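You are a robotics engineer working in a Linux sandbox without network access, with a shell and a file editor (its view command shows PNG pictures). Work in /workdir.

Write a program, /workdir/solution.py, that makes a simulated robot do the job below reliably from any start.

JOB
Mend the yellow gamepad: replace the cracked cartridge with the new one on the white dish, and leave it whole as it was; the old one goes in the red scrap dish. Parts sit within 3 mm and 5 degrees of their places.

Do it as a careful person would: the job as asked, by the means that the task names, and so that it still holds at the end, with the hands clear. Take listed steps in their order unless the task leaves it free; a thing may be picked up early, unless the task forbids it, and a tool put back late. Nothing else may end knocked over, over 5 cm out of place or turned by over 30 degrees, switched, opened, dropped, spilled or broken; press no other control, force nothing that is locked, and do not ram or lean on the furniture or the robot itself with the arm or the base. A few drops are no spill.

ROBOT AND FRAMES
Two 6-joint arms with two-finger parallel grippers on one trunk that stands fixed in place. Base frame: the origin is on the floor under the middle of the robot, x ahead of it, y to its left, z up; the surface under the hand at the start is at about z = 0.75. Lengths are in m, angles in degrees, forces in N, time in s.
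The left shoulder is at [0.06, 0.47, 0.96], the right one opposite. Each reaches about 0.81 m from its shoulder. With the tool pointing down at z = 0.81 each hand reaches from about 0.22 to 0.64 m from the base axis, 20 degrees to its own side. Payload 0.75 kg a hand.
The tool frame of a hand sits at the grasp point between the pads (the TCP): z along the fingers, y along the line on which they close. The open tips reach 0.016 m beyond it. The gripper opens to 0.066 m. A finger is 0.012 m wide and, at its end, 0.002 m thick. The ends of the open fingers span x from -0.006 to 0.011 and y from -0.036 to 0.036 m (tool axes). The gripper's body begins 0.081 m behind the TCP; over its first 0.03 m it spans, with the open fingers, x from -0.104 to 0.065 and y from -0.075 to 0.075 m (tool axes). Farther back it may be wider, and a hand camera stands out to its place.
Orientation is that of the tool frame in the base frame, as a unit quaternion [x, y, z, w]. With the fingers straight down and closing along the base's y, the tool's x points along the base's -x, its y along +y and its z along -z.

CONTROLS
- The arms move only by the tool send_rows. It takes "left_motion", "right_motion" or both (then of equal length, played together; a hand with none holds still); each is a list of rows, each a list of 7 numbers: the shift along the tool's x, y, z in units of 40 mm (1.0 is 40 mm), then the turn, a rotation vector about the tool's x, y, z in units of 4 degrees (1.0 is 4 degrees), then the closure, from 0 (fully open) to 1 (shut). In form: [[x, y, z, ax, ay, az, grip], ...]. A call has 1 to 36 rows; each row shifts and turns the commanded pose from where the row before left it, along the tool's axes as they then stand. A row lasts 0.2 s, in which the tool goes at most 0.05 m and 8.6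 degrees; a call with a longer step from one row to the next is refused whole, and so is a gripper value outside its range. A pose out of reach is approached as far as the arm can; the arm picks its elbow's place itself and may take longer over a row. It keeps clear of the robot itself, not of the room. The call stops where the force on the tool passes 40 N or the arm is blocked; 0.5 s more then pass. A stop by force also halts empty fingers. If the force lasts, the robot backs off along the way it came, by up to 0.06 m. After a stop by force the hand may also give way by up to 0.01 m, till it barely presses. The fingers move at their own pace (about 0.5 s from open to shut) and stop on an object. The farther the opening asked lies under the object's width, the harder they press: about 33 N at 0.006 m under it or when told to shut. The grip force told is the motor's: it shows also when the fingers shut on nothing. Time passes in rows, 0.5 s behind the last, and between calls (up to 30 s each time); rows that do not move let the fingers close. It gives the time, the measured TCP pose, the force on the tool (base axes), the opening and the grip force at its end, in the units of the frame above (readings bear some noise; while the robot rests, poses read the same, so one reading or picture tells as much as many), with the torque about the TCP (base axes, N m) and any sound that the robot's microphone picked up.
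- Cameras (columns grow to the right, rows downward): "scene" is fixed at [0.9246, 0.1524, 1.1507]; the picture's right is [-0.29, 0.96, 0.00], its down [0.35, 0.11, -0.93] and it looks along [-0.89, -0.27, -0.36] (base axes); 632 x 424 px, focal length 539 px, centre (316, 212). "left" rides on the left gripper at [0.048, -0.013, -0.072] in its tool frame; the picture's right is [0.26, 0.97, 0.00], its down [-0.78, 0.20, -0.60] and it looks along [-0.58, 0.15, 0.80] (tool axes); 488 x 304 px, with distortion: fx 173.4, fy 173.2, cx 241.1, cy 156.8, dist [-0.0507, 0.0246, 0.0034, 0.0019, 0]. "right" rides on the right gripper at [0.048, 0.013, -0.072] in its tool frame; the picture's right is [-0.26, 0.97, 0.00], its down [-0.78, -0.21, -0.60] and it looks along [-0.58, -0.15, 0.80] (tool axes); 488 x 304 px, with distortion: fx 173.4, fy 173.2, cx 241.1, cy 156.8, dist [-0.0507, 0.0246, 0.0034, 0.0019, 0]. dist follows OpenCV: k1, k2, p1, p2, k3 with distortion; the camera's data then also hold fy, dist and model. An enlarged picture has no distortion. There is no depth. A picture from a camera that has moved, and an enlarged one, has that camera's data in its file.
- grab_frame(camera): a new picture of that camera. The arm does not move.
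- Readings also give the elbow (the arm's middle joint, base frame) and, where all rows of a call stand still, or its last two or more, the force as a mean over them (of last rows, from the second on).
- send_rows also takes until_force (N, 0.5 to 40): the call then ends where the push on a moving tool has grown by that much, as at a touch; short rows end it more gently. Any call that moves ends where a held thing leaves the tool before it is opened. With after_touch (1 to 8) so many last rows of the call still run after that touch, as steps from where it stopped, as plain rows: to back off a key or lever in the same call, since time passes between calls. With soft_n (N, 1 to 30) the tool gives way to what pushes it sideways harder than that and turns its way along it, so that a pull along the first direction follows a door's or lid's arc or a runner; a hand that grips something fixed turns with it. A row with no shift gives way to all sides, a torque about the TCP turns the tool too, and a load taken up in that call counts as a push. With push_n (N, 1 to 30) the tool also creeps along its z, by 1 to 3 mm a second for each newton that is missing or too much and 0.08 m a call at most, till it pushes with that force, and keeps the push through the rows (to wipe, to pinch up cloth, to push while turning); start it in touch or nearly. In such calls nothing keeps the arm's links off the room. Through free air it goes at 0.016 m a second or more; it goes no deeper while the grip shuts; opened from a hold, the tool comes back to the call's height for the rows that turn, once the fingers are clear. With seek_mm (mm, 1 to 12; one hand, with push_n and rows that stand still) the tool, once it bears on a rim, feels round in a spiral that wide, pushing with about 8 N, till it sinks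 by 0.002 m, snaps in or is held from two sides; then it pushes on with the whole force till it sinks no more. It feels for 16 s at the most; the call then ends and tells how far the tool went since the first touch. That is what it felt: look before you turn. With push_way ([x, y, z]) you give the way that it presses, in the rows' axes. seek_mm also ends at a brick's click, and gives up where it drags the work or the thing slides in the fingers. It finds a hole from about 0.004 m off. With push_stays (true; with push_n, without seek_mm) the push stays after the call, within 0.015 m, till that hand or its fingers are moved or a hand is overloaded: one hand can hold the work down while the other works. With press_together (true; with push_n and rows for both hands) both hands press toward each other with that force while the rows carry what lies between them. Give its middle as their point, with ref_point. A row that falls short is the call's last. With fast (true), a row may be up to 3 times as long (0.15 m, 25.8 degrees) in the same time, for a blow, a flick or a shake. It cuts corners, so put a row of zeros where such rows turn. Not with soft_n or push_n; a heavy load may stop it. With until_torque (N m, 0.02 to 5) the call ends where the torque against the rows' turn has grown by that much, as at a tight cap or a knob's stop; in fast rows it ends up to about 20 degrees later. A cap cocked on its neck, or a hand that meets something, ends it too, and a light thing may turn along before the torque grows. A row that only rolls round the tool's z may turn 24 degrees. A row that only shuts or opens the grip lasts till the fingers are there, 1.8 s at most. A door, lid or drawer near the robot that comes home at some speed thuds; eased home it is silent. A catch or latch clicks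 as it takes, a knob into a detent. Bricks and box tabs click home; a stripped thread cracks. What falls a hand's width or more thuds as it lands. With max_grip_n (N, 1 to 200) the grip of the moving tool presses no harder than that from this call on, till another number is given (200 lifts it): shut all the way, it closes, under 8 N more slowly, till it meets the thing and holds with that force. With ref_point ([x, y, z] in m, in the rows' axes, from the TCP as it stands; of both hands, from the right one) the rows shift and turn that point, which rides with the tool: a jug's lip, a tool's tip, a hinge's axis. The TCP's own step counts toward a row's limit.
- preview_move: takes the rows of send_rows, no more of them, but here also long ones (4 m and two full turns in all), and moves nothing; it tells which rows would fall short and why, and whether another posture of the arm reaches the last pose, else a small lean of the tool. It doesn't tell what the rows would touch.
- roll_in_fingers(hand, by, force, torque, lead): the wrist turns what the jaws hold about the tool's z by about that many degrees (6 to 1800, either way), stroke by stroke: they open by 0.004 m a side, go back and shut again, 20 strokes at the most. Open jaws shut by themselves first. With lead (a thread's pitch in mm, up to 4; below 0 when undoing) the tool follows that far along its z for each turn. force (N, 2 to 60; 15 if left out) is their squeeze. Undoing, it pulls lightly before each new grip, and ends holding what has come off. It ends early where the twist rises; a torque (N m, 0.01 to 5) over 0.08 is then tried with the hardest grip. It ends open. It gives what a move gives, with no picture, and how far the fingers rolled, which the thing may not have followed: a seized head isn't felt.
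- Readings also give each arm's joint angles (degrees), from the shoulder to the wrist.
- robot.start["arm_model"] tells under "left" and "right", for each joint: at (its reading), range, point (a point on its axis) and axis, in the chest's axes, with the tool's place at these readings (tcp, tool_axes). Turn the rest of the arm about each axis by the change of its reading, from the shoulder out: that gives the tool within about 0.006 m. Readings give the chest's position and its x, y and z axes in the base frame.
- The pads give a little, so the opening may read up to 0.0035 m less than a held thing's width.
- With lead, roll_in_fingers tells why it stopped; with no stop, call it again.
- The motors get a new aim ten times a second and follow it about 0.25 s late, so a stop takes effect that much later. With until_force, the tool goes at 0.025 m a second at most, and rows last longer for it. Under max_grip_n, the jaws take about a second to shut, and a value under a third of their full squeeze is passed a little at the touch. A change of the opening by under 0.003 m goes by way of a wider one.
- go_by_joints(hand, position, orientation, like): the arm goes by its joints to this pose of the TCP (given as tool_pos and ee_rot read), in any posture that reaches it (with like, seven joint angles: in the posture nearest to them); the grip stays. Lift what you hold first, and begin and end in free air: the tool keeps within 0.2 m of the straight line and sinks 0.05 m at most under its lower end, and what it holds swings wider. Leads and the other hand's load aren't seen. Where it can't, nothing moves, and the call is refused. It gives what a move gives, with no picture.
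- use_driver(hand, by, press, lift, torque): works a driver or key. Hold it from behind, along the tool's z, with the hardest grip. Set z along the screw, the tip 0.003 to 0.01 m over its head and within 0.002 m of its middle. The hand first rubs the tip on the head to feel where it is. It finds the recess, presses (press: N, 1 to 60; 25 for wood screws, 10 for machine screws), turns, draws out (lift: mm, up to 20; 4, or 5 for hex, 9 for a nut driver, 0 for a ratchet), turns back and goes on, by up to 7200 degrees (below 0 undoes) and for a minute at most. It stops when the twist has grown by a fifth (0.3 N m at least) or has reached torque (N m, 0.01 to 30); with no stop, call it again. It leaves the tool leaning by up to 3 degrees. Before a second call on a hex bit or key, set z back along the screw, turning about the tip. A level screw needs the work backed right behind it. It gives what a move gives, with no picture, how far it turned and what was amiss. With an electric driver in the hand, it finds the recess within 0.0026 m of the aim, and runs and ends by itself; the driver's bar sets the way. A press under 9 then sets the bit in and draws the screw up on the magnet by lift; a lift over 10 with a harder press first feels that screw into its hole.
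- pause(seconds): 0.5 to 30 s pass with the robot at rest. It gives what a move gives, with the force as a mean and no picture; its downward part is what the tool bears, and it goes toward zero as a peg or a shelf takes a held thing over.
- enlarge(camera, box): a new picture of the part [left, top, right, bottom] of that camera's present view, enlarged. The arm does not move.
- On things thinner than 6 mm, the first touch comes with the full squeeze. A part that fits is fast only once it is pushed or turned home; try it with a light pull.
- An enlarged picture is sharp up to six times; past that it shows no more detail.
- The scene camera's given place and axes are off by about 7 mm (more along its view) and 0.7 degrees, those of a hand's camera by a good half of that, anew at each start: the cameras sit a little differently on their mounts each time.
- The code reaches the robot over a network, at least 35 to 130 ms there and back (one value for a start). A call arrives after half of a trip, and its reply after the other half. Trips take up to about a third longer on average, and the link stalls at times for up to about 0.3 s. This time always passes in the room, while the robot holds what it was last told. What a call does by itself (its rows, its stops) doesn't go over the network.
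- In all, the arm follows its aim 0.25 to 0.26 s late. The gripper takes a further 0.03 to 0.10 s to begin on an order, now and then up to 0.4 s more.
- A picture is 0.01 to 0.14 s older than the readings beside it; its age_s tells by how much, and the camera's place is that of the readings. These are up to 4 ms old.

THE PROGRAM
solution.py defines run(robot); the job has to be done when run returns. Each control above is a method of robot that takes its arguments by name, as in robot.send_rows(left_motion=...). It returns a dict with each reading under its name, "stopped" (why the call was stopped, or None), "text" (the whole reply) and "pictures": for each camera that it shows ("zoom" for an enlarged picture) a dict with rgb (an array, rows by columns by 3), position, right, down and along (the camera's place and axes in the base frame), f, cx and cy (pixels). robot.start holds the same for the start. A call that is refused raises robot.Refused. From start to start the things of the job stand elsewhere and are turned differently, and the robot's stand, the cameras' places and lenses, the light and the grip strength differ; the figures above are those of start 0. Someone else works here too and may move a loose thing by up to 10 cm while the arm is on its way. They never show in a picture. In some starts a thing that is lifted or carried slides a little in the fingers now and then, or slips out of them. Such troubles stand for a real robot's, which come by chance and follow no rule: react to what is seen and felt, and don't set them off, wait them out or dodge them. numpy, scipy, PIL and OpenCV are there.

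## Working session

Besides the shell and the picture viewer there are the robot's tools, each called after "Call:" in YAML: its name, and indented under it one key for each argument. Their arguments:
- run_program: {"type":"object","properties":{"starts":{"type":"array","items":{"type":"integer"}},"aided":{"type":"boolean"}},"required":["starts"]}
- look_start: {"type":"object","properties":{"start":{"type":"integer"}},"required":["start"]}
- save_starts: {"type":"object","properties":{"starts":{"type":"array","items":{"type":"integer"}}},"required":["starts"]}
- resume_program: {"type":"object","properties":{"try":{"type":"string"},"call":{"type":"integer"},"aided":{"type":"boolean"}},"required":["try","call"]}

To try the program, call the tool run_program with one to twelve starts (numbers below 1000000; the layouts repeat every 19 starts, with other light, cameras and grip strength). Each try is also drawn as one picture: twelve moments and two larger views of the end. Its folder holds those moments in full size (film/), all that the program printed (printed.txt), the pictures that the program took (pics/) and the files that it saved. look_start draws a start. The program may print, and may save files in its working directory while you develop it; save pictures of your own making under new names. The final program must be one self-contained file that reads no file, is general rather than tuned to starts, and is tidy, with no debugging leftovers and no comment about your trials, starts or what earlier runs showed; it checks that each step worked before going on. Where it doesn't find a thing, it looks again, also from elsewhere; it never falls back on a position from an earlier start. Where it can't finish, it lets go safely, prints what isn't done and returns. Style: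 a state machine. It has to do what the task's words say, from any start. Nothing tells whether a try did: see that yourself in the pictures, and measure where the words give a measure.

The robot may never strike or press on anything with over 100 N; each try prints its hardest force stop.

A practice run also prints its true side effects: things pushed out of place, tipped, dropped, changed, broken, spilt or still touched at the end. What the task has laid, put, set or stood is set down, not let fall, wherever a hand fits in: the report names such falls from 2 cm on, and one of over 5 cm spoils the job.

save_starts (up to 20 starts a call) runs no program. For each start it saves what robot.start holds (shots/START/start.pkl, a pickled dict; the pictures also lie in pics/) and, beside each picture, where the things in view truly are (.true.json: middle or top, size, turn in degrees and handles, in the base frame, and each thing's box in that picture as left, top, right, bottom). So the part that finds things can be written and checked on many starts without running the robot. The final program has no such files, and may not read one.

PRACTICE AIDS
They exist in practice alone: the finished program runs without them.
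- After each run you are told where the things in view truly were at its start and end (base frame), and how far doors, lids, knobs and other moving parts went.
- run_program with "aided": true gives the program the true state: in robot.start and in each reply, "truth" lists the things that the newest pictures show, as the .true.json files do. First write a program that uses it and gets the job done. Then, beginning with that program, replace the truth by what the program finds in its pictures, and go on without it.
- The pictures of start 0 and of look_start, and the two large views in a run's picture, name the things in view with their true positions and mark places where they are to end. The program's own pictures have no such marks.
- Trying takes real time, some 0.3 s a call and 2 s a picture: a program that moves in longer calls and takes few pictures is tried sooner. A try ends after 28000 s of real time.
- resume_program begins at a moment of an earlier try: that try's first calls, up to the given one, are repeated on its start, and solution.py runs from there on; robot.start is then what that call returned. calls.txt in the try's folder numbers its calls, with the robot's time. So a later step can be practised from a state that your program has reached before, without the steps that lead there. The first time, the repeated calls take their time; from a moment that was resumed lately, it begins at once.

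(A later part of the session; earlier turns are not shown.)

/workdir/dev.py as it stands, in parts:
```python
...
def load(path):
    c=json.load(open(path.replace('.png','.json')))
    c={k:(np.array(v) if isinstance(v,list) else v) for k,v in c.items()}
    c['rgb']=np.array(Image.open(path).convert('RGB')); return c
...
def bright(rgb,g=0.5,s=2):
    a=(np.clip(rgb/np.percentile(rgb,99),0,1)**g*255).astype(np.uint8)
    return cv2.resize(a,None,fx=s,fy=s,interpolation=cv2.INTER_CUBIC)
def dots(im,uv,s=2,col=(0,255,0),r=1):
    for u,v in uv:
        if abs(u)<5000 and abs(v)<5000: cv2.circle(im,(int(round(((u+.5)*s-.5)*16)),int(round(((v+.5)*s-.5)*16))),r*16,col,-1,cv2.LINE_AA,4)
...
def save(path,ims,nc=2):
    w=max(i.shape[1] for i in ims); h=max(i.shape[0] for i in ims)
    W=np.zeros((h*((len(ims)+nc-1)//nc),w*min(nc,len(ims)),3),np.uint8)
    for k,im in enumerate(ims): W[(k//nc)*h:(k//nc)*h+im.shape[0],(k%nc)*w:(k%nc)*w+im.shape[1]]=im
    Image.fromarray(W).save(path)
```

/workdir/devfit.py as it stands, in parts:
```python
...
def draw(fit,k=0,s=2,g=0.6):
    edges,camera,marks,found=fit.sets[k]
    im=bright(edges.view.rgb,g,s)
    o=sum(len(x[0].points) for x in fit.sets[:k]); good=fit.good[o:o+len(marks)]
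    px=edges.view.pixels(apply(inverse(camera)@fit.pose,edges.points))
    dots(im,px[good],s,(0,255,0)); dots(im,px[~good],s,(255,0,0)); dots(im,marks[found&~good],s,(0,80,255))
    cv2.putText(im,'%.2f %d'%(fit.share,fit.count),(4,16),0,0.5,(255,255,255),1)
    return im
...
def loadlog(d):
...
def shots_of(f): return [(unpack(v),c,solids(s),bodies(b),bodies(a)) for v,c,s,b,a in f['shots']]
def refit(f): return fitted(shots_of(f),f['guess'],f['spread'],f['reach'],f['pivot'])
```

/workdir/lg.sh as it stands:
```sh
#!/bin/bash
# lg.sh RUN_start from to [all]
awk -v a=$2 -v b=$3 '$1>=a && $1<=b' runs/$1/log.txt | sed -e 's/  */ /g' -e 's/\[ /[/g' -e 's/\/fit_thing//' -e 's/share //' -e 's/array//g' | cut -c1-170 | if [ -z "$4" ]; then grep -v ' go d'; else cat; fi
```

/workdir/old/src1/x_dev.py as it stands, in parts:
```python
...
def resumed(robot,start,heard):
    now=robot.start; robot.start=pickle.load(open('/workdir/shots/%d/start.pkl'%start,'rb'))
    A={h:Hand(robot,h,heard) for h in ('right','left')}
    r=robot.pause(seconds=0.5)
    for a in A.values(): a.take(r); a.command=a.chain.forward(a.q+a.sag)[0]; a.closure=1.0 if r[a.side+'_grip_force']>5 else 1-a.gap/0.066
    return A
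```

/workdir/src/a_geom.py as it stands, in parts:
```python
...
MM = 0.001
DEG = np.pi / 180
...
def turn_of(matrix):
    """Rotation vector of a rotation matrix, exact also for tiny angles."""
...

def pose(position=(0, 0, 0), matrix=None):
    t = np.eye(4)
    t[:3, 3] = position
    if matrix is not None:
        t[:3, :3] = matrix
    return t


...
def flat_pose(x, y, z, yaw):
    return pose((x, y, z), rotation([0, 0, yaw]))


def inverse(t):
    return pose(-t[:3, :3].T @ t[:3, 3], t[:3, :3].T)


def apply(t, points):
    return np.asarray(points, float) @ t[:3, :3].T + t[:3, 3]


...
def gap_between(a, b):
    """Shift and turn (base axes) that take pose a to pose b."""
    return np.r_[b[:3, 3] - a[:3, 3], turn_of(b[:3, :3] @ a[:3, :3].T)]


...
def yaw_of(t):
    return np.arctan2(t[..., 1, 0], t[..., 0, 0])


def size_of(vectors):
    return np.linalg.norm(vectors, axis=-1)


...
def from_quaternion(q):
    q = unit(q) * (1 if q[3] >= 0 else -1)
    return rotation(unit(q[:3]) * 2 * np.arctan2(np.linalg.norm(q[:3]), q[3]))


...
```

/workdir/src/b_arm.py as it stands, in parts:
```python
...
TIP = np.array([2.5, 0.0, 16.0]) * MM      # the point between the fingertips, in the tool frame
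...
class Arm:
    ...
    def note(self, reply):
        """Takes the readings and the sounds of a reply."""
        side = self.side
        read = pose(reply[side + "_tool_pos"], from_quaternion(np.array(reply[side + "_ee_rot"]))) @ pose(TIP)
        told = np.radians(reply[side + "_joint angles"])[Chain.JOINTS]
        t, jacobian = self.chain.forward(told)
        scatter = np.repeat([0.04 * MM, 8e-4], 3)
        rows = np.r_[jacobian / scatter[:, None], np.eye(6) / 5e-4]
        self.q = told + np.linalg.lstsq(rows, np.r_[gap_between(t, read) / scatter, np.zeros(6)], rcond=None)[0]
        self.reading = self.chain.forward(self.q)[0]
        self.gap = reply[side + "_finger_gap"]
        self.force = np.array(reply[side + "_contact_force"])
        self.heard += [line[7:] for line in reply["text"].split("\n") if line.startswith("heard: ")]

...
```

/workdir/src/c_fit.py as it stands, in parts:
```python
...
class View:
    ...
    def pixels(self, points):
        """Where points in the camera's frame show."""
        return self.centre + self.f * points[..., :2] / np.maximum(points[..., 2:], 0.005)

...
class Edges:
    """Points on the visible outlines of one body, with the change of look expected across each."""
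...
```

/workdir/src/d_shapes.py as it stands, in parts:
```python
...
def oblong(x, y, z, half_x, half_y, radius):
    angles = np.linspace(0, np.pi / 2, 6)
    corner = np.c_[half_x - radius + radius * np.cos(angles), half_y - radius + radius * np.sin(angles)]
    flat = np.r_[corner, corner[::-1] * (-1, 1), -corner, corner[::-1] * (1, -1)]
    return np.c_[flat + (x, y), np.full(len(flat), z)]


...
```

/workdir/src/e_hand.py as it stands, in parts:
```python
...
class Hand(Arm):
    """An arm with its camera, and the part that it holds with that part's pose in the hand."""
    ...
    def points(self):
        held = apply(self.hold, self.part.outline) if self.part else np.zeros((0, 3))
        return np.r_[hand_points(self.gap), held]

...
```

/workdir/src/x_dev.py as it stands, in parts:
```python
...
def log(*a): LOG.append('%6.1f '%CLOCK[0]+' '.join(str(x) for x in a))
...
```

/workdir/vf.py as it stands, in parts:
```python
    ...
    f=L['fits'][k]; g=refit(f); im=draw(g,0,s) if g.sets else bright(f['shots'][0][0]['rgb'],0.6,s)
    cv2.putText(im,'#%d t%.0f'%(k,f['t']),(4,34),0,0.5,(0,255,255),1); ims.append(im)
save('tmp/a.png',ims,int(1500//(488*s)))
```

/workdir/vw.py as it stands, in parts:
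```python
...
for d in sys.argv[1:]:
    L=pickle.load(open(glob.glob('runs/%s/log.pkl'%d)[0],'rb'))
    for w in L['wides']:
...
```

View /workdir/tmp/a.png

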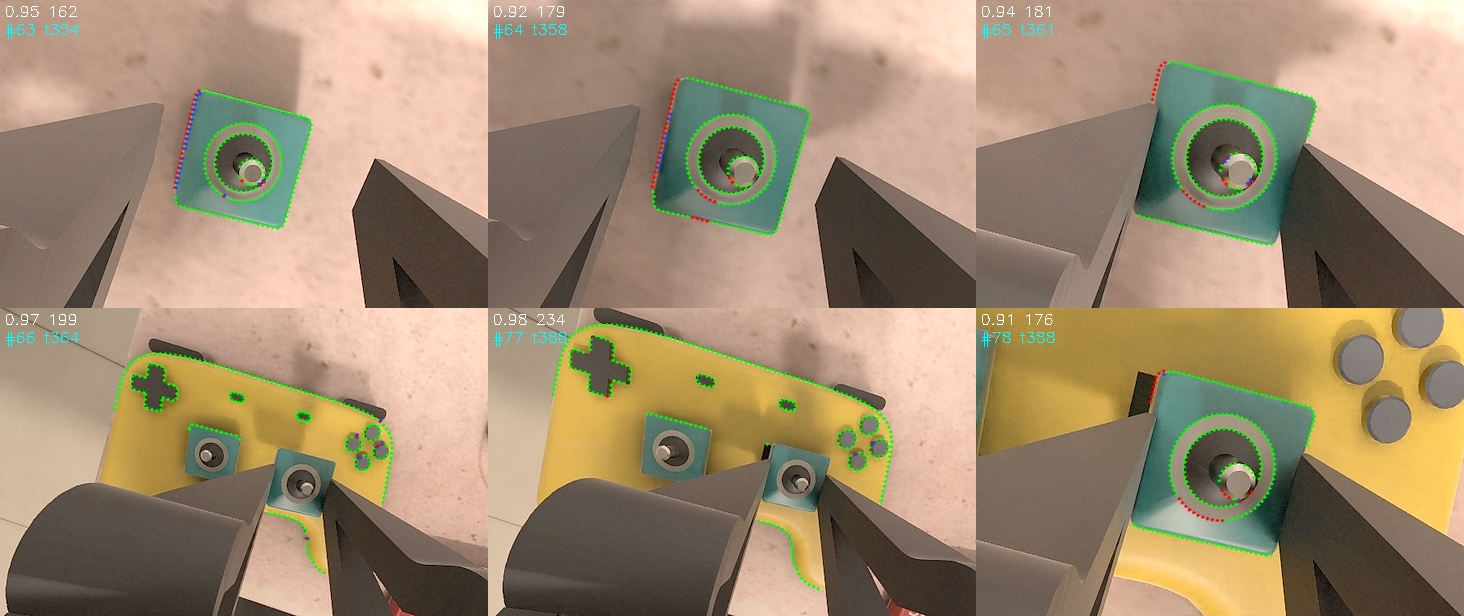

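```bash
cd /workdir && cat > vrel.py <<'EOF'
from devfit import *
import sys
L=loadlog(sys.argv[1]); ims=[]; np.set_printoptions(precision=1,suppress=True)
for k,f in enumerate(L['fits']):
    if f['tag'].endswith('measure/look_at_held') and float(sys.argv[2])<=f['t']<=float(sys.argv[3]):
        v,c,s,b,a=shots_of(f)[0]; pad=b[1][1]; rel=inverse(pad)@f['pose']
        print(k,'t%.0f'%f['t'],rel[:3,3]*1000,turn_of(rel@flat_pose(0,0,0,-np.round(yaw_of(rel)/(np.pi/2))*np.pi/2))/DEG)
        if len(sys.argv)>4 and str(k) in sys.argv[4].split(','):
            im=bright(v.rgb,0.6,1.5); x=np.sign(rel[0,3])*22
            dots(im,v.pixels(apply(inverse(c)@pad,oblong(x,0,26.5,11.3,11.3,0.1)*MM)),1.5,(255,0,255))
            dots(im,v.pixels(apply(inverse(c)@f['pose'],oblong(0,0,0,11,11,0.1)*MM)),1.5,(0,255,0)); ims.append(im)
if ims: save('tmp/a.png',ims,2)
EOF
python vrel.py 033_start8 360 470 76,78
```

```text
68 t368 [23.4  0.7 30.3] [-0.1 -0.1  0.1]
70 t374 [23.6  0.6 30.5] [ 0.2 -0.2  0.3]
72 t380 [23.4  0.1 30.3] [-0.  -0.  -0.2]
74 t382 [22.9 -0.4 30.3] [-0.2  0.1 -0.1]
76 t385 [23.1  0.5 30.5] [-0.  -0.4  0. ]
78 t388 [24.6  1.3 26.7] [ 0.4 -0.8  0.2]
80 t388 [24.6  1.3 26.7] [ 0.3 -0.7  0.2]
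82 t392 [22.9 -0.6 30.9] [-0.1 -0.1 -0.2]
84 t399 [23.6  0.4 30.8] [-0.  -0.2 -0.1]
86 t402 [23.2  0.3 30.2] [-0.  -0.1  0.3]
88 t407 [23.4  0.3 30.5] [ 0.  -0.3  0.2]
90 t416 [23.9  1.2 31.4] [ 0.2 -0.3  0.3]
92 t418 [24.5  1.3 26.7] [ 0.4 -0.4 -0. ]
94 t418 [24.6  1.4 26.7] [ 0.3 -0.4 -0. ]
96 t425 [23.6 -0.4 30.4] [-0.  -0.2  0. ]
98 t427 [23.2  0.3 30.7] [ 0.1 -0.2 -0.1]
100 t429 [23.4  0.3 30.9] [ 0.1 -0.3 -0. ]
102 t436 [23.4  0.6 30.7] [ 0.1 -0.2  0.3]
104 t438 [23.5  0.2 30.7] [-0.  -0.2 -0.1]
106 t441 [24.7  1.8 27. ] [ 0.4 -0.3  0. ]
108 t441 [24.8  1.9 27.2] [ 0.  -0.4 -0. ]
110 t452 [23.8  0.3 31.4] [ 0.1 -0.2 -0. ]
112 t456 [23.1 -0.2 30.2] [ 0.1 -0.  -0.2]
114 t458 [22.8 -0.2 30.5] [ 0.1 -0.1 -0.1]
116 t460 [22.7 -0.5 30.3] [-0.2 -0.1 -0. ]
118 t462 [23.   0.2 30.6] [-0.1 -0.2  0.2]
120 t464 [24.3  1.1 26.7] [ 0.4 -0.6 -0. ]
122 t464 [24.4  1.3 26.5] [ 0.4 -0.5 -0.1]
```

View /workdir/tmp/a.png

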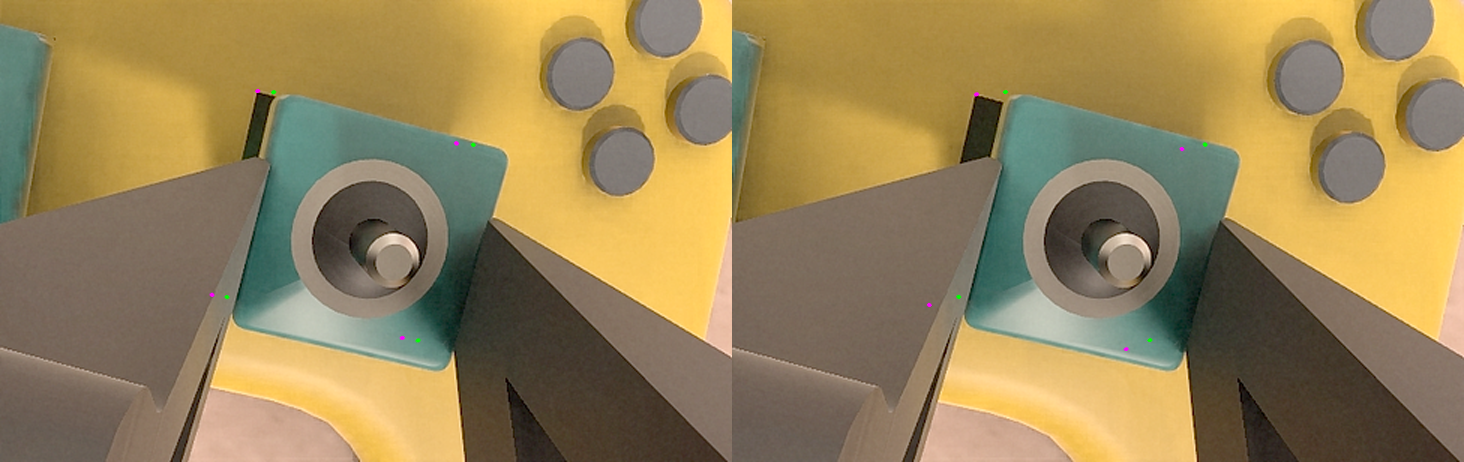

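```bash
cd /workdir && python - <<'EOF'
from devfit import *
np.set_printoptions(precision=2,suppress=True,linewidth=200)
class R: pass
for s in (0,1,3,4,8,12,15):
    r=R(); r.start=pickle.load(open('shots/%d/start.pkl'%s,'rb'))
    for side in ('left','right'):
        h=Hand(r,side,[]); read=pose(r.start[side+"_tool_pos"], from_quaternion(np.array(r.start[side+"_ee_rot"]))) @ pose(TIP)
        print(s,side[0],(h.told_mount[:3,3]+TIP)*1000,turn_of(h.told_mount)/DEG,gap_between(read,h.reading)*np.repeat([1e3,57.3],3))
print(r.start['pictures']['left'].keys(), r.start['pictures']['left']['position'], r.start['pictures']['left']['right'])
EOF
```

```text
0 l [ 48.41 -13.04 -72.38] [-31.19 -23.93  72.46] [-0.02  0.01 -0.    0.02 -0.03  0.01]
0 r [ 48.72  12.86 -72.4 ] [-25.7  -33.34 100.79] [ 0.01  0.02  0.   -0.03  0.06 -0.06]
1 l [ 48.1  -13.12 -72.28] [-31.12 -23.93  72.34] [ 0.    0.01 -0.02 -0.08 -0.05  0.03]
1 r [ 48.28  12.58 -72.5 ] [-25.66 -33.41 100.68] [-0.    0.    0.01 -0.03  0.08  0.01]
3 l [ 47.83 -12.45 -72.28] [-31.18 -23.98  72.47] [-0.    0.    0.   -0.04  0.05  0.05]
3 r [ 48.29  12.87 -72.17] [-25.74 -33.29 100.81] [ 0.    0.01  0.01  0.02  0.03 -0.03]
4 l [ 48.23 -13.18 -72.07] [-31.16 -23.87  72.42] [ 0.    0.01 -0.01 -0.04  0.03 -0.03]
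4 r [ 48.59  12.82 -72.47] [-25.72 -33.29 100.78] [ 0.01  0.    0.   -0.02  0.1  -0.03]
8 l [ 48.27 -13.19 -72.37] [-31.1  -23.97  72.44] [ 0.01  0.   -0.01 -0.07 -0.03 -0.04]
8 r [ 48.24  12.62 -72.47] [-25.56 -33.47 100.81] [ 0.   -0.02 -0.02  0.07 -0.07 -0.01]
12 l [ 48.33 -12.71 -72.2 ] [-31.04 -24.    72.43] [ 0.   -0.    0.    0.02 -0.03 -0.02]
12 r [ 47.93  12.84 -72.32] [-25.53 -33.46 100.83] [-0.01  0.   -0.01  0.02 -0.04 -0.01]
15 l [ 48.38 -12.58 -72.4 ] [-31.17 -23.97  72.54] [-0.01 -0.02 -0.01  0.01 -0.04  0.07]
15 r [ 48.14  12.75 -72.36] [-25.67 -33.39 100.87] [-0.02 -0.03  0.01  0.01  0.01 -0.  ]
dict_keys(['position', 'right', 'down', 'along', 'f', 'cx', 'cy', 'fy', 'dist', 'model', 'age_s', 'rgb']) [0.29 0.23 1.16] [-0.25  0.97  0.01]
```

```bash
cd /workdir && cat > vc.py <<'EOF'
from devfit import *
import sys
ims=[]
for d in sys.argv[1:]:
    d,_,n=d.partition(':'); L=pickle.load(open('runs/%s/log.pkl'%d,'rb')); c=L['charts'][int(n or 0)]
    im=np.ascontiguousarray(np.dstack([c['bare']*160,(c['tops']-0.75)*2900,(c['votes']>0)*120+(c['votes']<0)*255]).clip(0,255).astype(np.uint8)[::-1,::-1])
    for x in np.arange(0.2,0.71,0.1):
        for y in np.arange(-0.4,0.41,0.1): cv2.circle(im,(int(479-(y+0.65)/0.0025),int(299-(x-0.05)/0.0025)),2 if abs(y)<0.01 else 1,(255,255,255),-1)
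    cv2.putText(im,d,(2,14),0,0.5,(255,255,255),1); ims.append(im)
save('tmp/a.png',ims,3)
EOF
python vc.py 033_start1 033_start1:1 033_start1:2 033_start8 033_start8:2 033_start15; ./lg.sh 033_start8 484 532 | tail -14; ./lg.sh 033_start1 1247 1300 | tail -22; python - <<'EOF'
from devfit import *
class R: pass
r=R(); r.start=pickle.load(open('shots/1/start.pkl','rb')); h=Hand(r,'left',[]); c=h.chain
print(size_of(c.points[2]-c.points[1]),size_of(c.points[4]-c.points[2]),c.wrist,np.degrees(c.limits))
EOF
```

```text
 531.4 fit#160 look/search teal 0.27 n 24 [-9. -22.3 5.3 -0.3 -0. 6.6]
 531.4 fit#161 look/search teal 0.15 n 19 [0.7 -23.1 4. -0. -0. -10.8]
 531.4 fit#162 look/search teal 0.16 n 13 [-9.7 -30.1 1. 0. 0. -3.4]
 531.4 fit#163 look/search teal 0.16 n 14 [-9.8 -27.7 3.1 0.1 0. -22.4]
 531.4 fit#164 look/search teal 0.18 n 12 [-11.2 -30.6 1.7 0.1 0. -1.1]
 531.4 likely new cartridge [([560., -62., 82.])]
 531.4 fit#165 look/search teal 0.17 n 12 [7.1 9.9 0.9 0. -0. 5. ]
 531.4 fit#166 look/search teal 0.17 n 12 [7.2 9.9 0.9 0. -0. 19.6]
 531.4 fit#167 look/search teal 0.17 n 12 [7.1 9.9 1. 0. 0. -9.7]
 531.4 fit#168 look/search teal 0.14 n 12 [8.4 6.8 0.2 -0.1 0. -4.2]
 531.4 fit#169 look/search teal 0.07 n 6 [-11.4 -2.7 -0.6 0. -0. -2.2]
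 531.4 fit#170 look/search teal 0.16 n 12 [7.9 8. 0.2 -0. 0. -7.9]
 531.4 !! Trouble the new cartridge is not in sight
 531.4 RECOVER new cartridge left
1299.3 likely cover [([315., -163., 105.]), ([250., -133., 150.]), ([448., -208., 105.])]
1299.3 fit#317 look/search grey 0.09 n 19 [1.2 -7.9 8.8 0.1 0.1 1.6]
1299.3 fit#318 look/search grey 0.11 n 19 [-6.6 -2.8 -1.4 0. 0. -1.5]
1299.3 fit#319 look/search grey 0.13 n 18 [4.8 -4. -0.4 -0. -0. 3.9]
1299.3 fit#320 look/search grey 0.09 n 15 [2.2 -0.4 -1.9 -0. -0. -3.5]
1299.3 fit#321 look/search grey 0.11 n 15 [0.1 11.4 -0.7 -0. -0. -6.3]
1299.3 fit#322 look/search grey 0.14 n 21 [-6.1 4.8 -1.7 -0. -0. 1.8]
1299.3 fit#323 look/search grey 0.26 n 39 [6.6 3.8 -1.8 0. 0. -0.4]
1299.3 fit#324 look/search grey 0.15 n 28 [-6.8 1.6 -3.2 0. 0. -1.2]
1299.3 fit#325 look/search grey 0.09 n 11 [7.1 5.5 3. 0. 0.2 3.6]
1299.3 fit#326 look/search grey 0.11 n 18 [2.8 4. 2. 0. 0. 0.6]
1299.3 fit#327 look/search grey 0.11 n 14 [1.6 4.3 -4. -0.1 -0.1 -0.6]
1299.3 fit#328 look/search grey 0.13 n 21 [3.4 -2.8 -3.9 0. -0.2 1.1]
1299.3 fit#329 look/search grey 0.18 n 22 [6.3 6.2 -4.6 -0. -0. 2.2]
1299.3 fit#330 look/search grey 0.14 n 10 [12.9 -2.9 -2. 0. 0. -2.3]
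1299.3 fit#331 look/search grey 0.27 n 33 [6.2 1.5 6.7 0.1 -0. 1.8]
1299.3 fit#332 look/search grey 0.10 n 13 [0.6 9.7 -0.4 -0. -0. 24.6]
1299.3 fit#333 look/search grey 0.14 n 8 [12. 12.3 -0. 0. -0. -9.7]
1299.3 fit#334 look/search grey 0.10 n 13 [-0.1 7.5 -7.5 0. 0. -45.1]
1299.3 likely cover []
1299.3 !! Trouble the cover is not in sight
1299.3 RECOVER cover right
0.3058192603483306 0.29991355421187615 [-0.    0.   -0.22] [[-175.  175.]
 [-104.   70.]
 [   2.  178.]
 [-175.  175.]
 [-105.  126.]
 [-175.  175.]]
```

View /workdir/tmp/a.png

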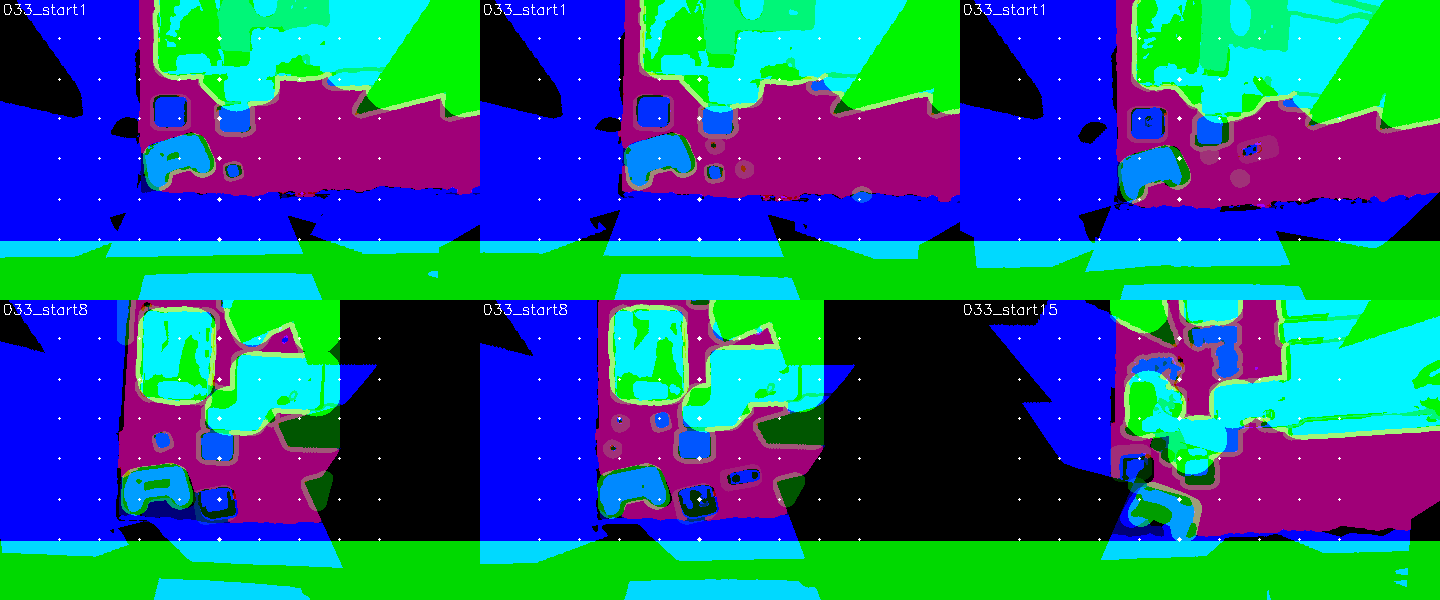

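```bash
cd /workdir && ./lg.sh 033_start8 470 532 | grep -E 'teal|likely new|found|TAKE' | head -9;  ./lg.sh 033_start1 1247 1256 | grep -vE 'search grey' | head; python - <<'EOF'
from devfit import *
ims=[]
L=loadlog('033_start8')
for w in L['wides'][-3:]:
    im=bright(w['view']['rgb'],0.7,1); cv2.putText(im,'8 t%.0f'%w['t'],(2,14),0,0.5,(0,255,0),1); ims.append(im)
L=loadlog('033_start1')
for k,f in enumerate(L['fits']):
    if 1247<f['t']<1300 and f['tag'].startswith('take/look') and f['reach']>0.02:
        g=refit(f); im=draw(g,0,1); cv2.putText(im,'#%d t%.0f'%(k,f['t']),(4,34),0,0.5,(0,255,255),1); ims.append(im)
save('tmp/a.png',ims[:6],3)
EOF
```

```text
 473.4 fit#123 g/lay/look_at_held teal 0.92 n 177 [-0. 0. 0.1 -0. 0.1 -0. ]
 483.6 fit#124 lay/look teal 0.95 n 174 [0.8 0.3 -0.4 0.3 -0.2 -0. ]
 498.9 likely new cartridge [([495., 98., 0.]), ([570., -78., 7.]), ([565., -45., 15.])]
 498.9 fit#134 survey/search teal 0.89 n 60 [-1.5 -1. 1.1 0. -0. 10.5]
 518.6 found [('gamepad', ([329., 170., -78.])), ('scrap dish', ([289., 12., 103.])), ('thumb grip', ([426., 217., -83.])), ('thumb grip', ([491., 198., -80.])), ('cover'
 524.6 TAKE new cartridge left
 531.4 fit#146 take/look teal 0.00 n 0 [0. 0. 0. 0. 0. -0.]
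 531.4 likely new cartridge [([553., 100., 0.]), ([553., -60., 0.]), ([558., -93., 7.])]
 531.4 fit#147 look/search teal 0.14 n 22 [-6.6 9.5 3.7 -0.2 0.1 -3. ]
1247.4 r GO d [-2.4 -1.2 -5.6] err [3.1 2. 5.3] F [1. -0.3 7.2] gap 28.9
1251.5 r GO d [0. 0. 40.] err [-0.4 -0.1 0.1] F [-0.4 0.7 -0.7] gap 41.7
1251.5 fit#247 lay/look grey 0.11 n 22 [-1.1 -5.1 2.2 0. 0. 4.9]
1251.5 fit#248 lay/look grey 0.15 n 16 [-26.7 -6.1 -0.2 -0. -0. -2.4]
1251.5 likely cover [([432., -178., 105.]), ([265., -120., 150.]), ([255., -192., 135.])]
1251.5 !! Moved 
1251.5 CHOOSE cover TABLE right turn 180 lean 20 to [450. -170. 750.] -71 cpu 0.1
1251.5 TAKE cover right
1255.8 fit#255 take/look grey 0.47 n 88 [1.2 -3. 7.2 0. 0. -0. ]
1255.8 likely cover [([252., -130., 172.]), ([432., -178., 112.]), ([318., -233., 15.])]
```

View /workdir/tmp/a.png

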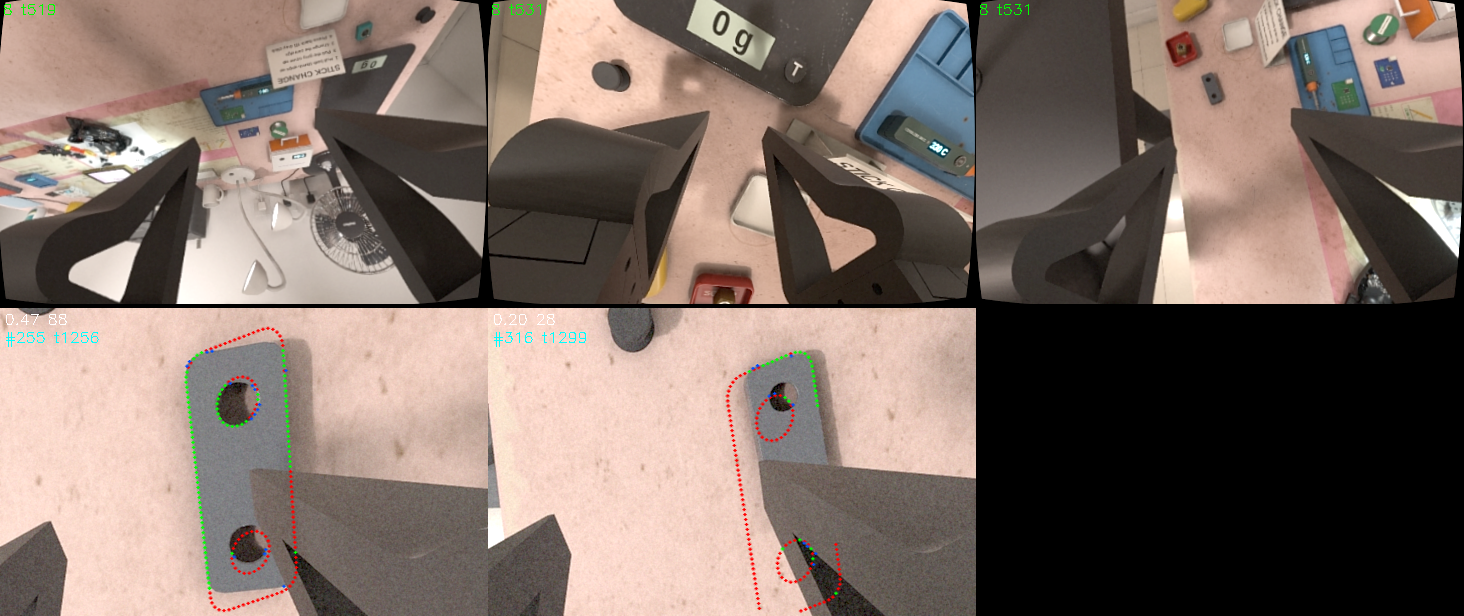

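```bash
cd /workdir && ./lg.sh 033_start1 1215 1252 | tail -16 | cut -c1-120; python - <<'EOF'
from devfit import *
np.set_printoptions(precision=1,suppress=True,linewidth=200)
ims=[]
L=loadlog('033_start1')
for k in (243,247,255,316):
    f=L['fits'][k]; v,c,s,b,a=shots_of(f)[0]; im=bright(v.rgb,0.6,0.75)
    e=Edges(v,s,inverse(c)@f['guess']); dots(im,e.pixels,0.75,(255,0,0)); ims.append(im); print(k,f['tag'],f['guess'][:3,3]*1000,c[:3,3]*1000,(a[-1][1])[:3,3]*1000,a[-1][1][:3,2]*57.3)
save('tmp/a.png',ims,4)
EOF
```

```text
1244.3 r GO d [0.1 -0.5 -3.3] err [-0.1 0.2 0. ] F [-0.3 -0.5 0.5] gap 28.9
1245.7 r GO d [0.1 -0.2 -3. ] err [2.4 1.2 2.6] F [0. 0.4 1.2] gap 28.9
1247.4 r GO d [-2.4 -1.2 -5.6] err [3.1 2. 5.3] F [1. -0.3 7.2] gap 28.9
1251.5 r GO d [0. 0. 40.] err [-0.4 -0.1 0.1] F [-0.4 0.7 -0.7] gap 41.7
1251.5 fit#247 lay/look grey 0.11 n 22 [-1.1 -5.1 2.2 0. 0. 4.9]
1251.5 fit#248 lay/look grey 0.15 n 16 [-26.7 -6.1 -0.2 -0. -0. -2.4]
1251.5 likely cover [([432., -178., 105.]), ([265., -120., 150.]), ([255., -192., 135.])]
1251.5 fit#249 look/search grey 0.56 n 93 [-0.2 -0.3 10.7 0.1 0.2 3.5]
1251.5 fit#250 look/search grey 0.48 n 56 [-5.7 -1.3 1.9 -0. -0. 8.8]
1251.5 fit#251 look/search grey 0.47 n 60 [-0.6 -0.4 9.2 -0. 0.1 -11.4]
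1251.5 fit#252 look/search grey 0.47 n 54 [-5.8 -1.3 1.9 -0. 0. 23.7]
1251.5 fit#253 look/search grey 0.18 n 31 [7.3 5.4 3.5 0. 0. 1.6]
1251.5 fit#254 look/search grey 0.14 n 24 [6.9 6.8 -1.6 -0. -0. -9.8]
1251.5 !! Moved 
1251.5 CHOOSE cover TABLE right turn 180 lean 20 to [450. -170. 750.] -71 cpu 0.1
1251.5 TAKE cover right
243 take/look/fit_thing [ 448.3 -172.2  750. ] [ 452.9 -162.7  876.9] [ 447.9 -172.4  775.9] [ -2.9  20.7 -55.7]
247 lay/look/fit_thing [ 453.4 -167.7  750. ] [ 450.7 -165.   906. ] [ 452.2 -168.6  798.6] [  2.5  26.9 -59.4]
255 take/look/fit_thing [ 432.4 -177.8  750. ] [ 430.1 -171.   917.5] [ 432.  -178.8  810.6] [  0.5  24.4 -59.7]
316 take/look/fit_thing [ 424.8 -196.3  750. ] [ 432.1 -206.3  919.2] [ 429.2 -197.8  810.6] [  0.1  33.7 -57.3]
```

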